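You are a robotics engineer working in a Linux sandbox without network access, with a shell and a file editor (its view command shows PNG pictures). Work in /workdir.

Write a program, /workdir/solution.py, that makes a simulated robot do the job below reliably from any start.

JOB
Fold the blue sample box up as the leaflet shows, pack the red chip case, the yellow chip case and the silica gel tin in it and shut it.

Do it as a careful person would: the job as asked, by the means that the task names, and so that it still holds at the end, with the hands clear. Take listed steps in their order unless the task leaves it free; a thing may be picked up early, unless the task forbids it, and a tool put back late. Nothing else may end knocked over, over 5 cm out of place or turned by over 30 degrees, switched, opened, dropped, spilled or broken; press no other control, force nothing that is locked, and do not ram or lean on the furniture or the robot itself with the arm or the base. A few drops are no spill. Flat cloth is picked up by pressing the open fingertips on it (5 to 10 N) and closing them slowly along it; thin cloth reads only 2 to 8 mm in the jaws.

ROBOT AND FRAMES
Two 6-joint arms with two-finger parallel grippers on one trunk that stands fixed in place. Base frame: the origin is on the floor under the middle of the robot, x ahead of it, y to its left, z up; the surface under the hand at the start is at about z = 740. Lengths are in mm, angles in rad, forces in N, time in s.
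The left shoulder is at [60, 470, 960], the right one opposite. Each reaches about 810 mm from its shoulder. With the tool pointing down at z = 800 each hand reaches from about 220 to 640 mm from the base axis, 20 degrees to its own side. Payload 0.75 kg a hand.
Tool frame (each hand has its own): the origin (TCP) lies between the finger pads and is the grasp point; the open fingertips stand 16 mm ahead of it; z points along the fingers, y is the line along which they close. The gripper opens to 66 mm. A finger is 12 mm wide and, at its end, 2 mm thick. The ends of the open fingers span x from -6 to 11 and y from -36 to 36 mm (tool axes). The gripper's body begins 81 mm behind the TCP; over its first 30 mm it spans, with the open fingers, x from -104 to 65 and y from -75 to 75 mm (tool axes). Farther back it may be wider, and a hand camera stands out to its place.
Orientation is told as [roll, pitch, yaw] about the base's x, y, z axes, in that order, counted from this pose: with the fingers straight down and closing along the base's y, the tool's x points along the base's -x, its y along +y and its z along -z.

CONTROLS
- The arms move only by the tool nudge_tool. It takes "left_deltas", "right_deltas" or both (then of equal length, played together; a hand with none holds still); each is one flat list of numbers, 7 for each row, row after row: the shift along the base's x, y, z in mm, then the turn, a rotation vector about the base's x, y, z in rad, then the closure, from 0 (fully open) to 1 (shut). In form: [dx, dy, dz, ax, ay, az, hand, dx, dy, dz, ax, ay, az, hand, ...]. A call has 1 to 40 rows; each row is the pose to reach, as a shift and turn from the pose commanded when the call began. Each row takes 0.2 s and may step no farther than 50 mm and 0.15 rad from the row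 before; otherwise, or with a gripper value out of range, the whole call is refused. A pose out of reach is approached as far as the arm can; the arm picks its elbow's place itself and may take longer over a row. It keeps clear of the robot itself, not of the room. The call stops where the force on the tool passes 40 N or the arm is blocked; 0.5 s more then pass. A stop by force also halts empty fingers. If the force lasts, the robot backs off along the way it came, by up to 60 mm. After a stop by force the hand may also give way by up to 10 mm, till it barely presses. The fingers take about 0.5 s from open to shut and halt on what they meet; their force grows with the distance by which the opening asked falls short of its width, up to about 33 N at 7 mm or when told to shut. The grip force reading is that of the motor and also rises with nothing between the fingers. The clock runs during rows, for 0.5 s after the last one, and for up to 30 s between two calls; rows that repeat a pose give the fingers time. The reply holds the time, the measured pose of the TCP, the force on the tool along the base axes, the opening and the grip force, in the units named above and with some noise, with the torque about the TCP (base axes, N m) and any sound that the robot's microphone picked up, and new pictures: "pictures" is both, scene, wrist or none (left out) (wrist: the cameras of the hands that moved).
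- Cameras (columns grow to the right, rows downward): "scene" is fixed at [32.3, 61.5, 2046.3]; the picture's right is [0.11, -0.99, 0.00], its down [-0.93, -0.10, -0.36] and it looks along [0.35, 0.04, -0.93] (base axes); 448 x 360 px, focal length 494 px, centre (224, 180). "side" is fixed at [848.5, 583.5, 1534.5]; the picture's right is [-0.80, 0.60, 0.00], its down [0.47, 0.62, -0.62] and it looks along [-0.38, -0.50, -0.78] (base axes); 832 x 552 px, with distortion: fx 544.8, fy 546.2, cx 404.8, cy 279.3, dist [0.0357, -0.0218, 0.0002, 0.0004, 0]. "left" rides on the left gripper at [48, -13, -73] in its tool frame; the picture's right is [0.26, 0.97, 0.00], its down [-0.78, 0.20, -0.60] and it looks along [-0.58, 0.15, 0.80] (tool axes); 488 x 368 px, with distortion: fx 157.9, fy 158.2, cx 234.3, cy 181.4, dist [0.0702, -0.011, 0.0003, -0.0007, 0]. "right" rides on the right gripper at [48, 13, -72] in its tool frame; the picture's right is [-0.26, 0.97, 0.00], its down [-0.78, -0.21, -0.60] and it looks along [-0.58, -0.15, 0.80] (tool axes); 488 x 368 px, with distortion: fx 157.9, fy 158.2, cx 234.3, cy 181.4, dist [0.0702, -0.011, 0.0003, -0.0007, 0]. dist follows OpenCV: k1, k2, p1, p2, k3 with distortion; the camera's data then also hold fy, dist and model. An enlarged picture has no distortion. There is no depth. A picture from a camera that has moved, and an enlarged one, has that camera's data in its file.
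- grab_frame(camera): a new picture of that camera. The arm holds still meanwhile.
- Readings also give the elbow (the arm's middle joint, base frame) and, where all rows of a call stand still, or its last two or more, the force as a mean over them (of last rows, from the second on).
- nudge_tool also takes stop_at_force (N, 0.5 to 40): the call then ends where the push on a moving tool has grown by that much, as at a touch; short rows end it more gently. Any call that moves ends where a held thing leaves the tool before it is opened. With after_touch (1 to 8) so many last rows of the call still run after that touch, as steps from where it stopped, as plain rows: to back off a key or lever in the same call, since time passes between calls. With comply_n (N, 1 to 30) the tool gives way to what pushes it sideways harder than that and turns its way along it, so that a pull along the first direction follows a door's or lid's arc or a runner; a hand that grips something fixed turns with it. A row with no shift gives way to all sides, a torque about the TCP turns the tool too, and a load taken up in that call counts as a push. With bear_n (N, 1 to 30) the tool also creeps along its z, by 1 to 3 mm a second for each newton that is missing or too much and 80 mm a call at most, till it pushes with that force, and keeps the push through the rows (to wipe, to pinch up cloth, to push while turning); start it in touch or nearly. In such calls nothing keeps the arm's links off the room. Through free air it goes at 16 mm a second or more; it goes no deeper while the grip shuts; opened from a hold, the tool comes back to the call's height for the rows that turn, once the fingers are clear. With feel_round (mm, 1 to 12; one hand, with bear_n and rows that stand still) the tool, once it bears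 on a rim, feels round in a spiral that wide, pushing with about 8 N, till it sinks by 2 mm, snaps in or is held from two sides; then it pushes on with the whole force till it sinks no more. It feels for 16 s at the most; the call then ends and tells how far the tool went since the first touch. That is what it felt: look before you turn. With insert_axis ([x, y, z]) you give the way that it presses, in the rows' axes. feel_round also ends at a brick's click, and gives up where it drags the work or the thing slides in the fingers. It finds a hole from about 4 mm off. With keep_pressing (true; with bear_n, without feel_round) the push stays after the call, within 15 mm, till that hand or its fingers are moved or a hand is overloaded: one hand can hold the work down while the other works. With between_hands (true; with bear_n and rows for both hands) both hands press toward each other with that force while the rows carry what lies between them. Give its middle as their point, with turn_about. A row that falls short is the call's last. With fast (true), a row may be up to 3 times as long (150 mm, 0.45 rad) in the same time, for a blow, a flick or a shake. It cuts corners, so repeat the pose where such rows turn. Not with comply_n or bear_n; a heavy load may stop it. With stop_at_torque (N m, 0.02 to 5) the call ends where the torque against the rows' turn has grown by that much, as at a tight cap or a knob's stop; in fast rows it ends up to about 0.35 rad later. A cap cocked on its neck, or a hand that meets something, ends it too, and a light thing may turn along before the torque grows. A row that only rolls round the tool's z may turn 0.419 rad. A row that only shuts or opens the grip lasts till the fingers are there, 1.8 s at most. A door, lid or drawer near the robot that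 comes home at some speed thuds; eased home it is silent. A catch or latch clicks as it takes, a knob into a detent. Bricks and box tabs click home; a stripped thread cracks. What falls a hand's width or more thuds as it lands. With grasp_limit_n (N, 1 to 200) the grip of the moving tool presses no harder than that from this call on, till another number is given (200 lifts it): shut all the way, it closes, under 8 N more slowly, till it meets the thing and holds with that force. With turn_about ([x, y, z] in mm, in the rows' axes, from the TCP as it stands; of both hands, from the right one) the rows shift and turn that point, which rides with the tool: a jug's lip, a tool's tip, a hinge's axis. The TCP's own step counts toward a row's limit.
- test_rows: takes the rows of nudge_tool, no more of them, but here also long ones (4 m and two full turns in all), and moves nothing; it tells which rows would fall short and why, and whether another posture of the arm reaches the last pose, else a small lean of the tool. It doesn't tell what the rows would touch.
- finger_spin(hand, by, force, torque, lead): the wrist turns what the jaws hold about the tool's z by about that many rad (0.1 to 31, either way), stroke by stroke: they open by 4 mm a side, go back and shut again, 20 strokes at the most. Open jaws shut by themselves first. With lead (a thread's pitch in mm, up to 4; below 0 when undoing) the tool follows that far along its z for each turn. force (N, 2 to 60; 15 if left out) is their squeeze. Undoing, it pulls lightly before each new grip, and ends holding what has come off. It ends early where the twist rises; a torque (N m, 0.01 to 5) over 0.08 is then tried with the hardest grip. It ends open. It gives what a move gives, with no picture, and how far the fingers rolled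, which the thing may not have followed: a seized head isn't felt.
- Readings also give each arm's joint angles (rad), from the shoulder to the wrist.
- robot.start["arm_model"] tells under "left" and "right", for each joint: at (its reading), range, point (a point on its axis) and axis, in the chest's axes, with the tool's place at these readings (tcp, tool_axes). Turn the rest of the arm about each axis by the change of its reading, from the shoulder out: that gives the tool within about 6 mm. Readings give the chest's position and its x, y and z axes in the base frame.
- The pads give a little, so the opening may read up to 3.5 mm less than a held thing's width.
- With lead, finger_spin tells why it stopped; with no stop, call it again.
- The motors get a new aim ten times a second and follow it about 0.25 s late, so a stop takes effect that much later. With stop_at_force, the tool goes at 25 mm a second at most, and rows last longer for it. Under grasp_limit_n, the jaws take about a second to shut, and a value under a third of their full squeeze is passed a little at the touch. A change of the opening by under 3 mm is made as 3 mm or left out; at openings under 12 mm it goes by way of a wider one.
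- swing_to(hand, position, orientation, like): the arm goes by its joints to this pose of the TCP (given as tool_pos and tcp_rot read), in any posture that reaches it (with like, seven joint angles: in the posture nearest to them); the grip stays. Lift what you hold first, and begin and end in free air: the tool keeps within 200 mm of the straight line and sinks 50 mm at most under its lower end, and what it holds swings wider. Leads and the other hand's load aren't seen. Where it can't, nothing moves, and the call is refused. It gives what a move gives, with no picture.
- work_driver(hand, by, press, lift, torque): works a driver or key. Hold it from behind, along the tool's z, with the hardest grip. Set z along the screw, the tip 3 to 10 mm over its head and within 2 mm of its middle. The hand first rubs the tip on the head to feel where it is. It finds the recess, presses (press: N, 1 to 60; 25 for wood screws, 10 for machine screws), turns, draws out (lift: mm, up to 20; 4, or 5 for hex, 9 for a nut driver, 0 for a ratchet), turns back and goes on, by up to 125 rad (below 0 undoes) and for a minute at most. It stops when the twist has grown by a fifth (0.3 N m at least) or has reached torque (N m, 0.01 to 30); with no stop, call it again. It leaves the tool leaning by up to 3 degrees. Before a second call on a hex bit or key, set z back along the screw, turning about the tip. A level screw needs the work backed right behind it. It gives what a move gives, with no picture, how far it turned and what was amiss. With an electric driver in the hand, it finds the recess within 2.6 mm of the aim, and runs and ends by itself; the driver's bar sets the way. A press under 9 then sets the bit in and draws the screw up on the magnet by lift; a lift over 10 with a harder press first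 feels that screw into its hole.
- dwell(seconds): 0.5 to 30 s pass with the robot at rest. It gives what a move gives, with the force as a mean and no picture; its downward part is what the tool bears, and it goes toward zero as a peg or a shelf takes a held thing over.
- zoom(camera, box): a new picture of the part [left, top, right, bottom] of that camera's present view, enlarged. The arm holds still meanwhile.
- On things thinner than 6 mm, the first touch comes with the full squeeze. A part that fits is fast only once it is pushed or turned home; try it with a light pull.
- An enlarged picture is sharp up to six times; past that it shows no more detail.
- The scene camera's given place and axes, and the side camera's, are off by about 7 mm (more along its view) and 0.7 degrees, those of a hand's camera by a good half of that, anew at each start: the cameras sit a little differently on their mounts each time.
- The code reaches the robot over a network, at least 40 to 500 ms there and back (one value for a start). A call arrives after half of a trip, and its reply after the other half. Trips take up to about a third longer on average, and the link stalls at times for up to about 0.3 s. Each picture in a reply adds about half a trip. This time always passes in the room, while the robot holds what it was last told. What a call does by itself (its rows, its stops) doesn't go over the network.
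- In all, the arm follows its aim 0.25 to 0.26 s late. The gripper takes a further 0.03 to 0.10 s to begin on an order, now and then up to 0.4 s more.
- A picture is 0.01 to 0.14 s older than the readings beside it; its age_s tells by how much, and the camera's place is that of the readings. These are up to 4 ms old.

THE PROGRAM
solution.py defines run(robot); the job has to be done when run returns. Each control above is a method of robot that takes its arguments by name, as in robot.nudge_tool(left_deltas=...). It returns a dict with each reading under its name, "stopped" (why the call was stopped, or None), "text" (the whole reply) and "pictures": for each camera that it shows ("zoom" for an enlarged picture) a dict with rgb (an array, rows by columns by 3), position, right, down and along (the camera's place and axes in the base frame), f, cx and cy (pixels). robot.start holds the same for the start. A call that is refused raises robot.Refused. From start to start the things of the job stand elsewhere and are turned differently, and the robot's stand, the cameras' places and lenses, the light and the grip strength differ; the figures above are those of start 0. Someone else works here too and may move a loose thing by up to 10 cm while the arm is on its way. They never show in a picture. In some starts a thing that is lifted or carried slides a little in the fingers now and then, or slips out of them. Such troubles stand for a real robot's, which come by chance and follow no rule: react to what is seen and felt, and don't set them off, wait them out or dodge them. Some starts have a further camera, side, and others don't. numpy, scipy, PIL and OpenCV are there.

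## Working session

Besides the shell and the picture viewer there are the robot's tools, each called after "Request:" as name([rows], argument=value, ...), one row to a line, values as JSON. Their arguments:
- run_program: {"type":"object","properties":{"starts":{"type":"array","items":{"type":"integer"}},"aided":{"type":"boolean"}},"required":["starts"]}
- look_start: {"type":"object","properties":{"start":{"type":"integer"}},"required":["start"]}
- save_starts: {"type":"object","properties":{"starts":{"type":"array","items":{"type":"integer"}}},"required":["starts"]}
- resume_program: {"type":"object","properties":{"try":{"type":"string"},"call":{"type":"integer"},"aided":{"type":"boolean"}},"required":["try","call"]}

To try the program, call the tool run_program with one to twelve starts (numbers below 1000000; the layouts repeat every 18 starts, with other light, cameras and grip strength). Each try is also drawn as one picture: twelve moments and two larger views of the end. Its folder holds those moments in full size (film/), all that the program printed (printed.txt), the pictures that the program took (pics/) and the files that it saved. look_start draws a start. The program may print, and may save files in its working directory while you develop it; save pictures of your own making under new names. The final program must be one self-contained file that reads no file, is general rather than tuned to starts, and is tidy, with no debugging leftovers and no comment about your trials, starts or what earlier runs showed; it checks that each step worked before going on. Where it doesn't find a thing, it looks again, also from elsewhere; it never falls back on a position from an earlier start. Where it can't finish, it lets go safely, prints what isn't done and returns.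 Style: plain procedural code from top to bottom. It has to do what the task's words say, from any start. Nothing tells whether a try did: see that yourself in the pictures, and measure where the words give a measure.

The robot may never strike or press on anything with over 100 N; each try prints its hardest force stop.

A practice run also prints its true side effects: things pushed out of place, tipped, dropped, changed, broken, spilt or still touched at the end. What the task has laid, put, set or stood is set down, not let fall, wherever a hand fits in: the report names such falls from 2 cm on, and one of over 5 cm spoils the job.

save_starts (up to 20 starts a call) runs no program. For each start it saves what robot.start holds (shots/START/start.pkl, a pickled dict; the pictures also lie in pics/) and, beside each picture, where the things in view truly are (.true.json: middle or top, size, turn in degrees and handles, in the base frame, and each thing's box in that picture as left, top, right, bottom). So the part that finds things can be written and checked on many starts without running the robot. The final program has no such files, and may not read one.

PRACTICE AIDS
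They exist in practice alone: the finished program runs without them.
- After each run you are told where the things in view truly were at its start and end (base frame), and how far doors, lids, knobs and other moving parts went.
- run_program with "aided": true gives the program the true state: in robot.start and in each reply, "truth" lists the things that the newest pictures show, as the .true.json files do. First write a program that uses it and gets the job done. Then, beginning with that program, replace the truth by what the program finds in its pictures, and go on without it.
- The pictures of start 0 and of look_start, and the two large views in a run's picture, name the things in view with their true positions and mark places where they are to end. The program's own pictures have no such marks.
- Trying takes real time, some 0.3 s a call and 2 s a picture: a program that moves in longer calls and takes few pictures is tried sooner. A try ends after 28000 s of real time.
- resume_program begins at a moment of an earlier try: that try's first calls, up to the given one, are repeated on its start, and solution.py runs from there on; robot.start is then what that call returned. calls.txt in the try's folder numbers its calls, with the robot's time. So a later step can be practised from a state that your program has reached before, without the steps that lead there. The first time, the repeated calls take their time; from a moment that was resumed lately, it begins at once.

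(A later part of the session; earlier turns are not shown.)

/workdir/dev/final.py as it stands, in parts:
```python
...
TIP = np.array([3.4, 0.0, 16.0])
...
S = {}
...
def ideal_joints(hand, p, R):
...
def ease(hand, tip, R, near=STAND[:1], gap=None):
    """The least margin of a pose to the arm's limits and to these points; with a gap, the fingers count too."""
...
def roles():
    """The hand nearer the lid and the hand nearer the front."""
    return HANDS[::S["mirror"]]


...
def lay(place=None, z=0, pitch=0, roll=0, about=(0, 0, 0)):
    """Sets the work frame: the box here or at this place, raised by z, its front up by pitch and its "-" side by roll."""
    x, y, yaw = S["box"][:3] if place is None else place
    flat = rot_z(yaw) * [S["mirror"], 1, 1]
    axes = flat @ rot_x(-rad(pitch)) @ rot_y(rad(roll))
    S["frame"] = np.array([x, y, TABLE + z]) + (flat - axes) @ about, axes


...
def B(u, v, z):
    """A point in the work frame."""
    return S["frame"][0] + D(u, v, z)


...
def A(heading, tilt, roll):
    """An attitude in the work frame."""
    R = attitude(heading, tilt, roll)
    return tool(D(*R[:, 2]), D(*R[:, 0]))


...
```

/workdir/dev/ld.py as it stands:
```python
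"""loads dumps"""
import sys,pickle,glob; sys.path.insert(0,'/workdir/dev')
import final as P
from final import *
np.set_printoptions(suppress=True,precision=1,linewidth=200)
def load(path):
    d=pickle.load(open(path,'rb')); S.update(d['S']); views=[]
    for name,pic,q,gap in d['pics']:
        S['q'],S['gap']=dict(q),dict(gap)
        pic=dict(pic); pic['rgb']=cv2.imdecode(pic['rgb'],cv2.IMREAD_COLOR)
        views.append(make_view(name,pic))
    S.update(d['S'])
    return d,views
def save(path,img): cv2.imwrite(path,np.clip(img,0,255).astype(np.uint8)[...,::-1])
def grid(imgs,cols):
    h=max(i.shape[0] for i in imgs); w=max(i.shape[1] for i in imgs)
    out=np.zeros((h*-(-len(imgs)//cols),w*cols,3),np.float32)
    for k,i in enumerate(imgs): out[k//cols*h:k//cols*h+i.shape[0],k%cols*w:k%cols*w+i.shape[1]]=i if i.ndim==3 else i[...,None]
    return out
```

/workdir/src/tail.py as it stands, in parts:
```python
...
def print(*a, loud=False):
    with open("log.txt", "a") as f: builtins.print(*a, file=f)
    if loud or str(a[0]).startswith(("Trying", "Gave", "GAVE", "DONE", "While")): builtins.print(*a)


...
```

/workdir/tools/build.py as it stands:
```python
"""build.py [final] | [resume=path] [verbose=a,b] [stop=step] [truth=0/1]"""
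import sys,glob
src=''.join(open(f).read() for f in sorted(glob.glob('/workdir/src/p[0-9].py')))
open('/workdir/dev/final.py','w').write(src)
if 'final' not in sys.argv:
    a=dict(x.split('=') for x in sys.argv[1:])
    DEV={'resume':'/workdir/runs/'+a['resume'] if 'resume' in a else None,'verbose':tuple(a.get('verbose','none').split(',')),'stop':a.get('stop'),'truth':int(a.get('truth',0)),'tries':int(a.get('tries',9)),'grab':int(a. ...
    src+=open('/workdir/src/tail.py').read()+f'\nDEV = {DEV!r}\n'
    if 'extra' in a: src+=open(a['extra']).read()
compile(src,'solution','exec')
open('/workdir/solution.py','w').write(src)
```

Request:
run_program(starts=[0,3], aided=true)

```text
start 0: the program ran to its end; ended at 904 s after 353 calls; force stops 0; side effects: none; picture: runs/053_start0/film.png
truly, at the start (base frame, mm): blue sample box middle [434.0, 20.0, 741.0], turned -3.0 degrees; red chip case middle [616.0, -199.0, 749.0], turned -67.0 degrees; blue sample box inside top [434.0, 22.0, 743.0], turned -3.0 degrees; yellow chip case middle [430.0, -234.0, 749.0], turned 151.0 degrees; silica gel tin middle [633.0, 447.0, 748.0], turned -105.0 degrees; blue sample box left front ear middle [322.0, -87.0, 741.0], turned to -0.0 degrees (shut 90.0, open 0.0); blue sample box left lid wing middle [347.0, 247.0, 741.0], turned to 0.0 degrees (shut 90.0, open 0.0); blue sample box wall top middle [428.0, -121.0, 741.0], turned to -0.0 degrees (shut 90.0, open 0.0); blue sample box inner wall middle [426.0, -149.0, 741.0], turned to -0.0 degrees (shut 90.0, open 0.0); blue sample box front wall middle [429.0, -92.0, 741.0], turned to -0.0 degrees (shut 90.0, open 0.0); blue sample box left back ear middle [332.0, 137.0, 741.0], turned to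 0.0 degrees (shut 90.0, open 0.0); blue sample box lid middle [443.0, 239.0, 741.0], turned to 0.0 degrees (shut 90.0, open 0.0); blue sample box back wall middle [439.0, 132.0, 741.0], turned to -0.0 degrees (shut 90.0, open 0.0); blue sample box left side middle [327.0, 25.0, 741.0], turned to -0.0 degrees (shut 90.0, open 0.0); blue sample box lid flap middle [448.0, 342.0, 741.0], turned to 0.0 degrees (shut 90.0, open 0.0); blue sample box right lid wing middle [540.0, 238.0, 741.0], turned to 0.0 degrees (shut 90.0, open 0.0)
truly, at the end (base frame, mm): blue sample box middle [392.0, -24.0, 741.0], turned -14.0 degrees; red chip case middle [350.0, -26.0, 752.0], turned 76.0 degrees; blue sample box inside top [392.0, -22.0, 743.0], turned -14.0 degrees; yellow chip case middle [431.0, -49.0, 752.0], turned -104.0 degrees; silica gel tin middle [404.0, 23.0, 751.0], turned -28.0 degrees; blue sample box wall top middle [371.0, -105.0, 793.0], turned to 80.2 degrees (shut 90.0, open 0.0); blue sample box front wall middle [371.0, -108.0, 767.0], turned to 89.5 degrees (shut 90.0, open 0.0); blue sample box left front ear middle [321.0, -92.0, 767.0], turned to 89.6 degrees (shut 90.0, open 0.0); blue sample box inner wall middle [372.0, -101.0, 768.0], turned to 98.9 degrees (shut 90.0, open 0.0); blue sample box right front ear middle [422.0, -118.0, 766.0], turned to 89.6 degrees (shut 90.0, open 0.0); blue sample box lid flap middle [374.0, -97.0, 765.0], turned to 85.2 degrees (shut 90.0, open 0.0); blue sample box left back ear middle [361.0, 70.0, 767.0], turned to 89.5 degrees (shut 90.0, open 0.0); blue sample box back wall middle [414.0, 61.0, 767.0], turned to 87.7 degrees (shut 90.0, open 0.0); blue sample box lid middle [394.0, -17.0, 789.0], turned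 to 94.6 degrees (shut 90.0, open 0.0); blue sample box left side middle [313.0, -4.0, 767.0], turned to 89.8 degrees (shut 90.0, open 0.0); blue sample box left lid wing middle [319.0, -1.0, 769.0], turned to 92.5 degrees (shut 90.0, open 0.0)
truly, parts that move: blue sample box left front ear turns from 90 (shut) to 0 (open) degrees: -0 at the start, -32.6 to 154 on the way, 89.6 at the end; blue sample box left lid wing turns from 90 (shut) to 0 (open) degrees: 0 at the start, 0 to 172 on the way, 92.5 at the end; blue sample box wall top turns from 90 (shut) to 0 (open) degrees: -0 at the start, -0 to 98.2 on the way, 80.2 at the end; blue sample box inner wall turns from 90 (shut) to 0 (open) degrees: -0 at the start, -0 to 109.2 on the way, 98.9 at the end; blue sample box front wall turns from 90 (shut) to 0 (open) degrees: -0 at the start, -0 to 90.5 on the way, 89.5 at the end; blue sample box left back ear turns from 90 (shut) to 0 (open) degrees: 0 at the start, -33 to 157.3 on the way, 89.5 at the end; blue sample box lid turns from 90 (shut) to 0 (open) degrees: 0 at the start, -1.3 to 94.6 on the way, 94.6 at the end; blue sample box back wall turns from 90 (shut) to 0 (open) degrees: -0 at the start, -2.2 to 90.6 on the way, 87.7 at the end
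DONE

start 3: the program ran to its end; ended at 455 s after 223 calls; force stops 0; side effects: none; picture: runs/053_start3/film.png
truly, at the start (base frame, mm): blue sample box middle [362.0, 31.0, 741.0], turned -146.0 degrees; red chip case middle [647.0, -314.0, 749.0], turned -55.0 degrees; blue sample box inside top [363.0, 29.0, 743.0], turned -146.0 degrees; yellow chip case middle [472.0, -381.0, 749.0], turned 63.0 degrees; silica gel tin middle [459.0, 306.0, 748.0], turned -4.0 degrees; blue sample box right lid wing middle [406.0, -208.0, 741.0], turned to 0.0 degrees (shut 90.0, open 0.0); blue sample box front wall middle [299.0, 124.0, 741.0], turned to -0.0 degrees (shut 90.0, open 0.0); blue sample box wall top middle [283.0, 148.0, 741.0], turned to -0.0 degrees (shut 90.0, open 0.0); blue sample box right back ear middle [336.0, -122.0, 741.0], turned to 0.0 degrees (shut 90.0, open 0.0); blue sample box inner wall middle [267.0, 171.0, 741.0], turned to -0.0 degrees (shut 90.0, open 0.0); blue sample box left front ear middle [387.0, 184.0, 741.0], turned to -0.0 degrees (shut 90.0, open 0.0); blue sample box lid middle [485.0, -151.0, 741.0], turned to 0.0 degrees (shut 90.0, open 0.0); blue sample box left side middle [450.0, 91.0, 741.0], turned to -0.0 degrees (shut 90.0, open 0.0); blue sample box back wall middle [425.0, -62.0, 741.0], turned to -0.0 degrees (shut 90.0, open 0.0); blue sample box right front ear middle [210.0, 64.0, 741.0], turned to -0.0 degrees (shut 90.0, open 0.0); blue sample box lid flap middle [542.0, -236.0, 741.0], turned to 0.0 degrees (shut 90.0, open 0.0)
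truly, at the end (base frame, mm): blue sample box middle [383.0, -9.0, 742.0], turned -156.0 degrees; red chip case middle [647.0, -314.0, 749.0], turned -55.0 degrees; blue sample box inside top [383.0, -10.0, 743.0], turned -156.0 degrees; yellow chip case middle [538.0, -395.0, 749.0], turned 100.0 degrees; silica gel tin middle [459.0, 306.0, 748.0], turned -4.0 degrees; blue sample box right lid wing middle [384.0, -251.0, 742.0], turned to 0.0 degrees (shut 90.0, open 0.0); blue sample box inner wall middle [314.0, 146.0, 742.0], turned to 0.0 degrees (shut 90.0, open 0.0); blue sample box right back ear middle [330.0, -154.0, 742.0], turned to 0.0 degrees (shut 90.0, open 0.0); blue sample box wall top middle [326.0, 120.0, 742.0], turned to 0.0 degrees (shut 90.0, open 0.0); blue sample box lid flap middle [513.0, -303.0, 741.0], turned to 0.0 degrees (shut 90.0, open 0.0); blue sample box lid middle [472.0, -209.0, 741.0], turned to 0.0 degrees (shut 90.0, open 0.0); blue sample box front wall middle [337.0, 94.0, 742.0], turned to 0.0 degrees (shut 90.0, open 0.0); blue sample box left front ear middle [435.0, 137.0, 742.0], turned to 0.0 degrees (shut 90.0, open 0.0); blue sample box back wall middle [428.0, -111.0, 741.0], turned to -0.0 degrees (shut 90.0, open 0.0); blue sample box right front ear middle [239.0, 51.0, 742.0], turned to 0.0 degrees (shut 90.0, open 0.0); blue sample box right side middle [285.0, -52.0, 742.0], turned to 0.0 degrees (shut 90.0, open 0.0)
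truly, parts that move: blue sample box right lid wing turns from 90 (shut) to 0 (open) degrees: 0 at the start, 0 to 0 on the way, 0 at the end; blue sample box front wall turns from 90 (shut) to 0 (open) degrees: -0 at the start, -0 to -0 on the way, 0 at the end; blue sample box wall top turns from 90 (shut) to 0 (open) degrees: -0 at the start, -0 to -0 on the way, 0 at the end; blue sample box right back ear turns from 90 (shut) to 0 (open) degrees: 0 at the start, 0 to 0 on the way, 0 at the end; blue sample box inner wall turns from 90 (shut) to 0 (open) degrees: -0 at the start, -0 to -0 on the way, 0 at the end; blue sample box left front ear turns from 90 (shut) to 0 (open) degrees: -0 at the start, -0 to -0 on the way, 0 at the end; blue sample box lid turns from 90 (shut) to 0 (open) degrees: 0 at the start, 0 to 0 on the way, 0 at the end; blue sample box left side turns from 90 (shut) to 0 (open) degrees: -0 at the start, -0 to -0 on the way, 0 at the end
Trying to crease the sides: the flat box stays out of reach. Looking again.
Trying to crease the sides: the flat box stays out of reach. Looking again.
GAVE UP DEV: no more tries
```

```bash
cd /workdir && python3 tools/build.py final && cp solution.py dev/final_053.py
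grep -v '^  c' runs/053_start0/log.txt | cut -c1-170; sed -n '/== shut_lid/,$p' runs/053_start0/log.txt | grep '^  c' | cut -c1-150; echo; grep -v '^  c' runs/053_start3/log.txt | cut -c1-170
```

```text
  notice red True 0.83 0.58 0.28 0.90 0.57 0.14 0.30 0.90 [ 620.  -197.5   24. ] [616.0, -199.0, 749.0] -67.0 0
  notice yel True 0.95 0.51 0.59 0.51 0.78 0.45 0.61 0.98 [ 432.5 -232.5   60. ] [430.0, -234.0, 749.0] 151.0 0
  notice sil True 0.71 0.45 0.94 0.37 0.45 0.42 0.93 0.42 [635.  447.5   0. ] [633.0, 447.0, 748.0] -105.0 0
 survey (436,21,-2)  truth [434.  20.] -3.0000000000000004
== clear_away_red call 31
== clear_away_yel call 31
  notice yel True 0.99 [ 434. -231.   63.] [430.0, -234.0, 749.0] 151.0 0
  notice yel True 1.03 [ 419.3 -308.1   24. ] [416.0, -310.0, 749.0] 113.0 0
 look4 t111 (434,20,-3)  | err 2.0,0.9,0.5  cpu1
== clear_away_sil call 47
== crease_sides call 47
 look5 t193 (384,2,-41) s- 48 s+ 45 | err 2.1,0.7,0.2  cpu1
== press_sides call 75
 look6 t227 (384,2,-42) s- 88 fe--14 be--14 s+ 88 fe+-15 be+-15 | err 2.1,1.2,-0.3  cpu3
== fold_front_ears call 87
 look7 t249 (409,7,-4) s- 88 fe--14 be--14 s+ 88 fe+-15 be+-15 | err 2.4,0.4,0.2  cpu1
 look8 t320 (407,6,-3) s- 88 fe- 83 be--14 s+ 89 fe+ 88 be+-15 | err 2.7,0.6,-0.1  cpu2
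== fold_back_ears call 123
 look9 t390 (409,8,-3) s- 88 fe- 83 be- 85 s+ 89 fe+ 88 be+ 88 | err 2.9,1.3,-0.4  cpu2
== crease_front call 149
 look10 t447 (410,11,-3) fr+29 s- 86 fe- 83 be- 85 s+ 89 fe+ 88 be+ 88 | err 2.2,0.6,-0.2  cpu2
== roll_front call 170
     heard click, click
 look11 t504 (411,9,-3) fr+90 top+80 in+99 s- 90 fe- 90 be- 85 s+ 90 fe+ 90 be+ 88 | err 3.0,0.8,-0.0 in:-53 fe-:-4  cpu2
== crease_back call 193
 look12 t544 (410,10,-3) fr+90 top+80 in+99 back+30 s- 92 fe- 90 be- 88 s+ 90 fe+ 90 be+ 87 | err 2.7,-0.2,0.5 in:-53 fe-:-4  cpu1
== crease_flap call 211
 look13 t580 (410,8,-3) fr+90 top+80 in+99 back+29 flap+54 s- 92 fe- 90 be- 87 s+ 92 fe+ 90 be+ 88 | err 2.8,0.6,0.7 in:-53 fe-:-5  cpu2
== crease_wings call 227
 look14 t604 (292,2,-90) fr+90 top+80 in+99 back+29 flap+54 s- 91 fe- 90 be- 87 s+ 92 fe+ 90 be+ 88 | err 2.9,-0.2,0.7 in:-53 fe-:-5  cpu1
 look15 t633 (288,-1,-89) fr+90 top+80 in+99 back+26 flap+53 s- 91 fe- 90 be- 87 w- 50 s+ 92 fe+ 90 be+ 88 w+ 51 | err 3.2,-0.4,0.2 in:-53 fe-:-4  cpu1
== press_wings call 248
 look16 t704 (289,-3,-89) fr+90 top+80 in+99 back+25 flap+53 s- 91 fe- 90 be- 87 w- 93 s+ 92 fe+ 90 be+ 87 w+ 94 | err 3.3,-0.2,0.8 in:-53 flap:+4 fe-:-4  cpu1
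== pack_red call 268
  notice red True 0.97 [ 617.  -197.5   24. ] [616.0, -199.0, 749.0] -67.0 0
  notice red True 0.93 [275.9  41.    0. ] [274.0, 37.0, 752.0] 1.0 0
 look19 t741 (289,-3,-89) fr+90 top+80 in+99 back+25 flap+53 s- 91 fe- 90 be- 87 w- 93 s+ 92 fe+ 90 be+ 87 w+ 94 | err 3.3,-0.1,0.8 in:-53 flap:+4 fe-:-4  cpu1
== pack_yel call 285
  notice yel True 1.03 [ 419.3 -308.1   24. ] [416.0, -310.0, 749.0] 113.0 0
  notice yel True 0.89 [277.1 -41.2   0. ] [275.0, -47.0, 752.0] -179.0 0
 look22 t774 (289,-3,-89) fr+90 top+80 in+99 back+25 flap+53 s- 91 fe- 90 be- 87 w- 93 s+ 92 fe+ 90 be+ 87 w+ 94 | err 3.5,-0.0,0.8 in:-53 flap:+4 fe-:-4  cpu1
== pack_sil call 301
  notice sil True 0.87 [632. 446.   0.] [633.0, 447.0, 748.0] -105.0 0
  notice sil True 0.84 [341.3  -3.    0. ] [336.0, -1.0, 751.0] -103.0 0
 look25 t813 (289,-3,-89) fr+90 top+80 in+99 back+25 flap+53 s- 91 fe- 90 be- 87 w- 93 s+ 92 fe+ 90 be+ 87 w+ 94 | err 3.5,0.0,0.8 in:-53 flap:+4 fe-:-4  cpu1
== shut_lid call 318
 look26 t836 (395,-19,-15) fr+90 top+80 in+99 back+25 flap+53 s- 90 fe- 90 be- 85 w- 93 s+ 92 fe+ 90 be+ 87 w+ 94 | err 2.9,1.2,0.3 in:-53 fe-:-4  cpu1
 look27 t904 (392,-24,-14) fr+90 top+80 in+99 back+88 lid+95 flap+85 s- 90 fe- 90 be- 90 w- 92 s+ 92 fe+ 90 be+ 90 w+ 93 | err 3.9,7.4,-0.1 in:-53 back:+7 lid:-7 flap:-19
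DONE
  c320 t818 | l [-79,7,88] e[1,-3,0] F[3,2,0] g39.2 | (289,-3,-89) 
  c322 t822 | l [-82,7,26] e[-1,-3,1] F[-2,-1,-1] g1.9 | (289,-3,-88) 
  c324 t826 | l [-12,29,28] e[0,-3,-1] F[-4,-3,-1] g1.9 | (394,-18,-15) tilt1 s- 90 be- 85
  c326 t830 | l [-83,10,92] e[-2,0,-1] F[-3,3,-1] g36.2 | (395,-19,-15) 
  c331 t849 | r [-2,-85,53] e[-2,-2,-1] F[-2,-5,18] g56.2 | l [-3,349,84] e[-3,-1,0] F[-2,-1,0] g0.0 | (396,-18,-15) 
  c333 t857 | l [-5,82,64] e[-5,0,-1] F[-1,10,2] g57.0 | (397,-18,-15) back+90 lid+19 be- 91 be+ 91
  c335 t862 | l [-3,70,55] e[-3,0,-1] F[0,3,1] g54.3 | (397,-18,-15) lid+61
  c337 t868 | r [-2,-90,136] e[-2,-2,0] F[-1,-1,1] g56.7 | (395,-21,-15) be- 90 be+ 90
  c339 t873 | r [-1,-69,97] e[-1,-3,-2] F[0,-5,1] g56.7 | l [-5,66,53] e[-5,-4,-2] F[-1,7,4] g54.0 | (394,-24,-14) back+85 lid+71 flap+110
  c341 t878 | r [-4,-71,56] e[-4,2,-1] F[0,-2,-2] g56.7 | l [-5,62,51] e[-5,-6,1] F[2,2,4] g51.3 | (394,-26,-14) back+88 lid+78 flap+123
  c343 t880 | l [-5,61,48] e[-5,-6,-1] F[1,4,10] g49.4 | (394,-26,-14) lid+83 flap+134
  c345 t885 | r [-1,-58,98] e[-1,-3,-2] F[-1,-1,-2] g56.7 | l [-7,61,42] e[-7,-6,-6] F[3,-2,7] g48.9 | (392,-25,-14) lid+94 flap+86
  c347 t890 | r [-2,-55,53] e[-2,0,0] F[1,0,14] g56.7 | l [-2,66,46] e[-2,-1,-1] F[0,0,-2] g48.6 | (392,-24,-14) 
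  c349 t892 | l [-2,109,108] e[-2,-1,-2] F[0,0,-1] g48.6 | (392,-24,-14) 
  c351 t896 | r [-1,-54,110] e[1,1,0] F[1,3,-2] g56.7 | (392,-24,-14) 

  notice red True 0.83 0.62 0.28 0.85 0.66 0.30 0.17 0.85 [ 652.5 -310.    36. ] [647.0, -314.0, 749.0] -55.0 0
  notice yel True 0.55 0.57 0.46 0.72 0.67 0.60 0.47 0.69 [ 475. -375.   63.] [472.0, -381.0, 749.0] 63.0 0
  notice sil True 0.40 0.97 0.83 0.84 0.42 0.93 1.00 1.00 [462.5 310.    0. ] [459.0, 306.0, 748.0] -4.0 0
 survey (366,34,-146)  truth [362.  31.] -146.0
== clear_away_red call 31
== clear_away_yel call 31
  notice yel True 0.83 [ 473.5 -375.    63. ] [472.0, -381.0, 749.0] 63.0 0
  notice yel True 0.89 [ 537.9 -391.4    9. ] [538.0, -395.0, 749.0] 100.0 0
 look4 t105 (362,31,-146)  | err 4.0,3.5,0.1  cpu1
== clear_away_sil call 47
== crease_sides call 47
Trying to crease the sides: the flat box stays out of reach. Looking again.
 look5 t284 (374,-8,-152)  | err 10.6,7.6,-0.1  cpu1
Trying to crease the sides: the flat box stays out of reach. Looking again.
 look6 t454 (383,-9,-156)  | err 11.1,5.9,-0.0  cpu1
GAVE UP DEV: no more tries
```

View /workdir/runs/053_start0/film.png

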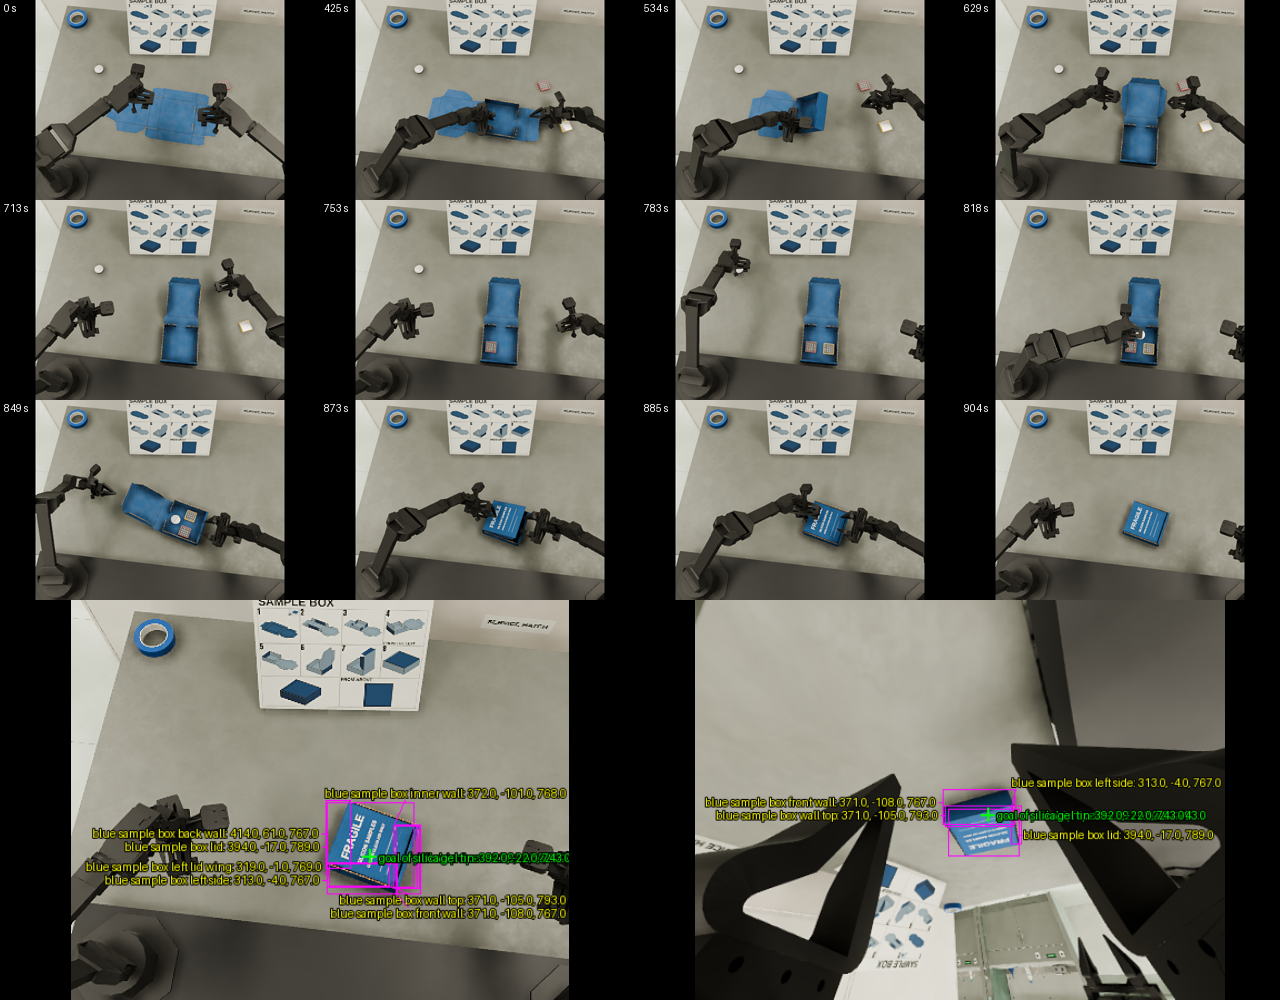

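```bash
cd /workdir && sed -n '/== crease_sides/,$p' runs/053_start3/log.txt | grep '^  c' | grep -v '| l.*| r' | head -4 | cut -c1-150; cat > /tmp/pin.py <<'E'
import sys,json; sys.path.insert(0,'/workdir/dev')
from ld import *
S.update(errors={'scene':np.zeros(6),'left':np.zeros(23),'right':np.zeros(23)})
for n in range(18):
    b={t['name']:t for t in json.load(open(f'/workdir/shots/{n}/pics/000_scene.true.json'))['things']}['blue sample box']
    box=np.zeros(17); box[:3]=b['centre'][0],b['centre'][1],rad(b['yaw']); S.update(box=box,mirror=1 if np.cos(box[2])>0 else -1); lay()
    l,f=roles()
    print(n,b['centre'][:2],b['yaw'],'hold',[round(ease(l,B(0,110,4),A(-90,t,r))) for t,r in ((35,180),(20,180),(35,0),(20,0))],'pinch',[round(ease(f,B(2,-72,4),A(90,t,0))) for t in (30,20,40)],np.degrees(ideal_joints(l,B(0,110,4)-A(-90,35,180)@TIP,A(-90,35,180))).round())
E
python3 /tmp/pin.py
```

```text
  c50 t117 | r [-15,111,40] e[0,-2,0] F[0,-1,-1] g65.6 | (368,4,-149) 
  c52 t122 | r [-277,278,225] e[1,2,0] F[3,-1,0] g65.6 | (368,4,-149) 
  c76 t172 | r [-4,87,41] e[0,-1,1] F[1,0,-1] g65.6 | (371,-5,-150) 
  c78 t178 | r [-257,265,225] e[0,0,0] F[3,0,0] g65.6 | (371,-5,-150) 
0 [434.0, 20.0] -3.0 hold [23, 46, 35, 46] pinch [36, 41, 27] [29. 42. 97. 56. 39. 72.]
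1 [479.0, 60.0] 1.0 hold [23, 48, 35, 49] pinch [21, 13, 23] [23. 43. 95. 54. 41. 72.]
2 [447.0, 44.0] 2.0 hold [23, 41, 35, 42] pinch [33, 29, 27] [ 27.  40. 102.  60.  36.  69.]
3 [362.0, 31.0] -146.0 hold [23, 31, 27, 31] pinch [-13, 12, -6] [35. 55. 68. 40. 63. 70.]
4 [391.0, -35.0] 144.0 hold [-2, -3, -3, 7] pinch [13, 15, 9] [ 52.  28. 129. 174.  12.   4.]
5 [491.0, 112.0] 174.0 hold [23, 14, 24, 12] pinch [43, 44, 27] [ 40.  56.  67.  40.  38. 108.]
6 [426.0, 66.0] 24.0 hold [12, 14, 11, 15] pinch [7, 3, 7] [ 35.  30. 125. 108.  18.  45.]
7 [415.0, -55.0] 22.0 hold [2, 19, 2, 28] pinch [42, 44, 27] [ 49.  37. 107.  78.  11.  87.]
8 [388.0, 50.0] -169.0 hold [23, 45, 35, 44] pinch [17, 25, 24] [38. 46. 89. 51. 41. 78.]
9 [433.0, 42.0] 3.0 hold [23, 37, 35, 38] pinch [37, 32, 27] [ 28.  38. 106.  63.  33.  67.]
10 [507.0, 55.0] 160.0 hold [19, 29, 20, 35] pinch [13, 14, 10] [ 40.  46.  87.  49.  23. 108.]
11 [468.0, 283.0] 22.0 hold [23, 28, 35, 28] pinch [-106, -117, -97] [ -6.  29. 127.  71.  36.  42.]
12 [447.0, 27.0] -157.0 hold [16, 18, 17, 18] pinch [12, 29, 12] [30. 60. 58. 39. 64. 79.]
13 [461.0, -54.0] 16.0 hold [17, 34, 18, 40] pinch [35, 36, 27] [41. 42. 95. 58. 21. 96.]
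14 [394.0, -8.0] 30.0 hold [-2, 6, -4, 15] pinch [31, 33, 27] [ 52.  32. 121. 145.   8.  28.]
15 [425.0, -49.0] 24.0 hold [0, 17, 1, 28] pinch [37, 38, 27] [ 48.  37. 107.  78.  10.  87.]
16 [449.0, 100.0] 160.0 hold [10, 19, 11, 38] pinch [41, 44, 27] [ 48.  45.  91.  47.  17. 117.]
17 [448.0, -100.0] -2.0 hold [23, 24, 30, 23] pinch [39, 42, 27] [40. 53. 73. 45. 40. 97.]
```

```bash
cd /workdir && wc -l src/*.py && ls runs | tail -8
```

```text
  320 src/p1.py
  403 src/p2.py
  112 src/p3.py
   97 src/p4.py
  409 src/p5.py
  117 src/p6.py
   78 src/p7.py
  150 src/tail.py
 1686 total
052_start10
052_start11
052_start3
052_start4
052_start7
052_start8
053_start0
053_start3
```

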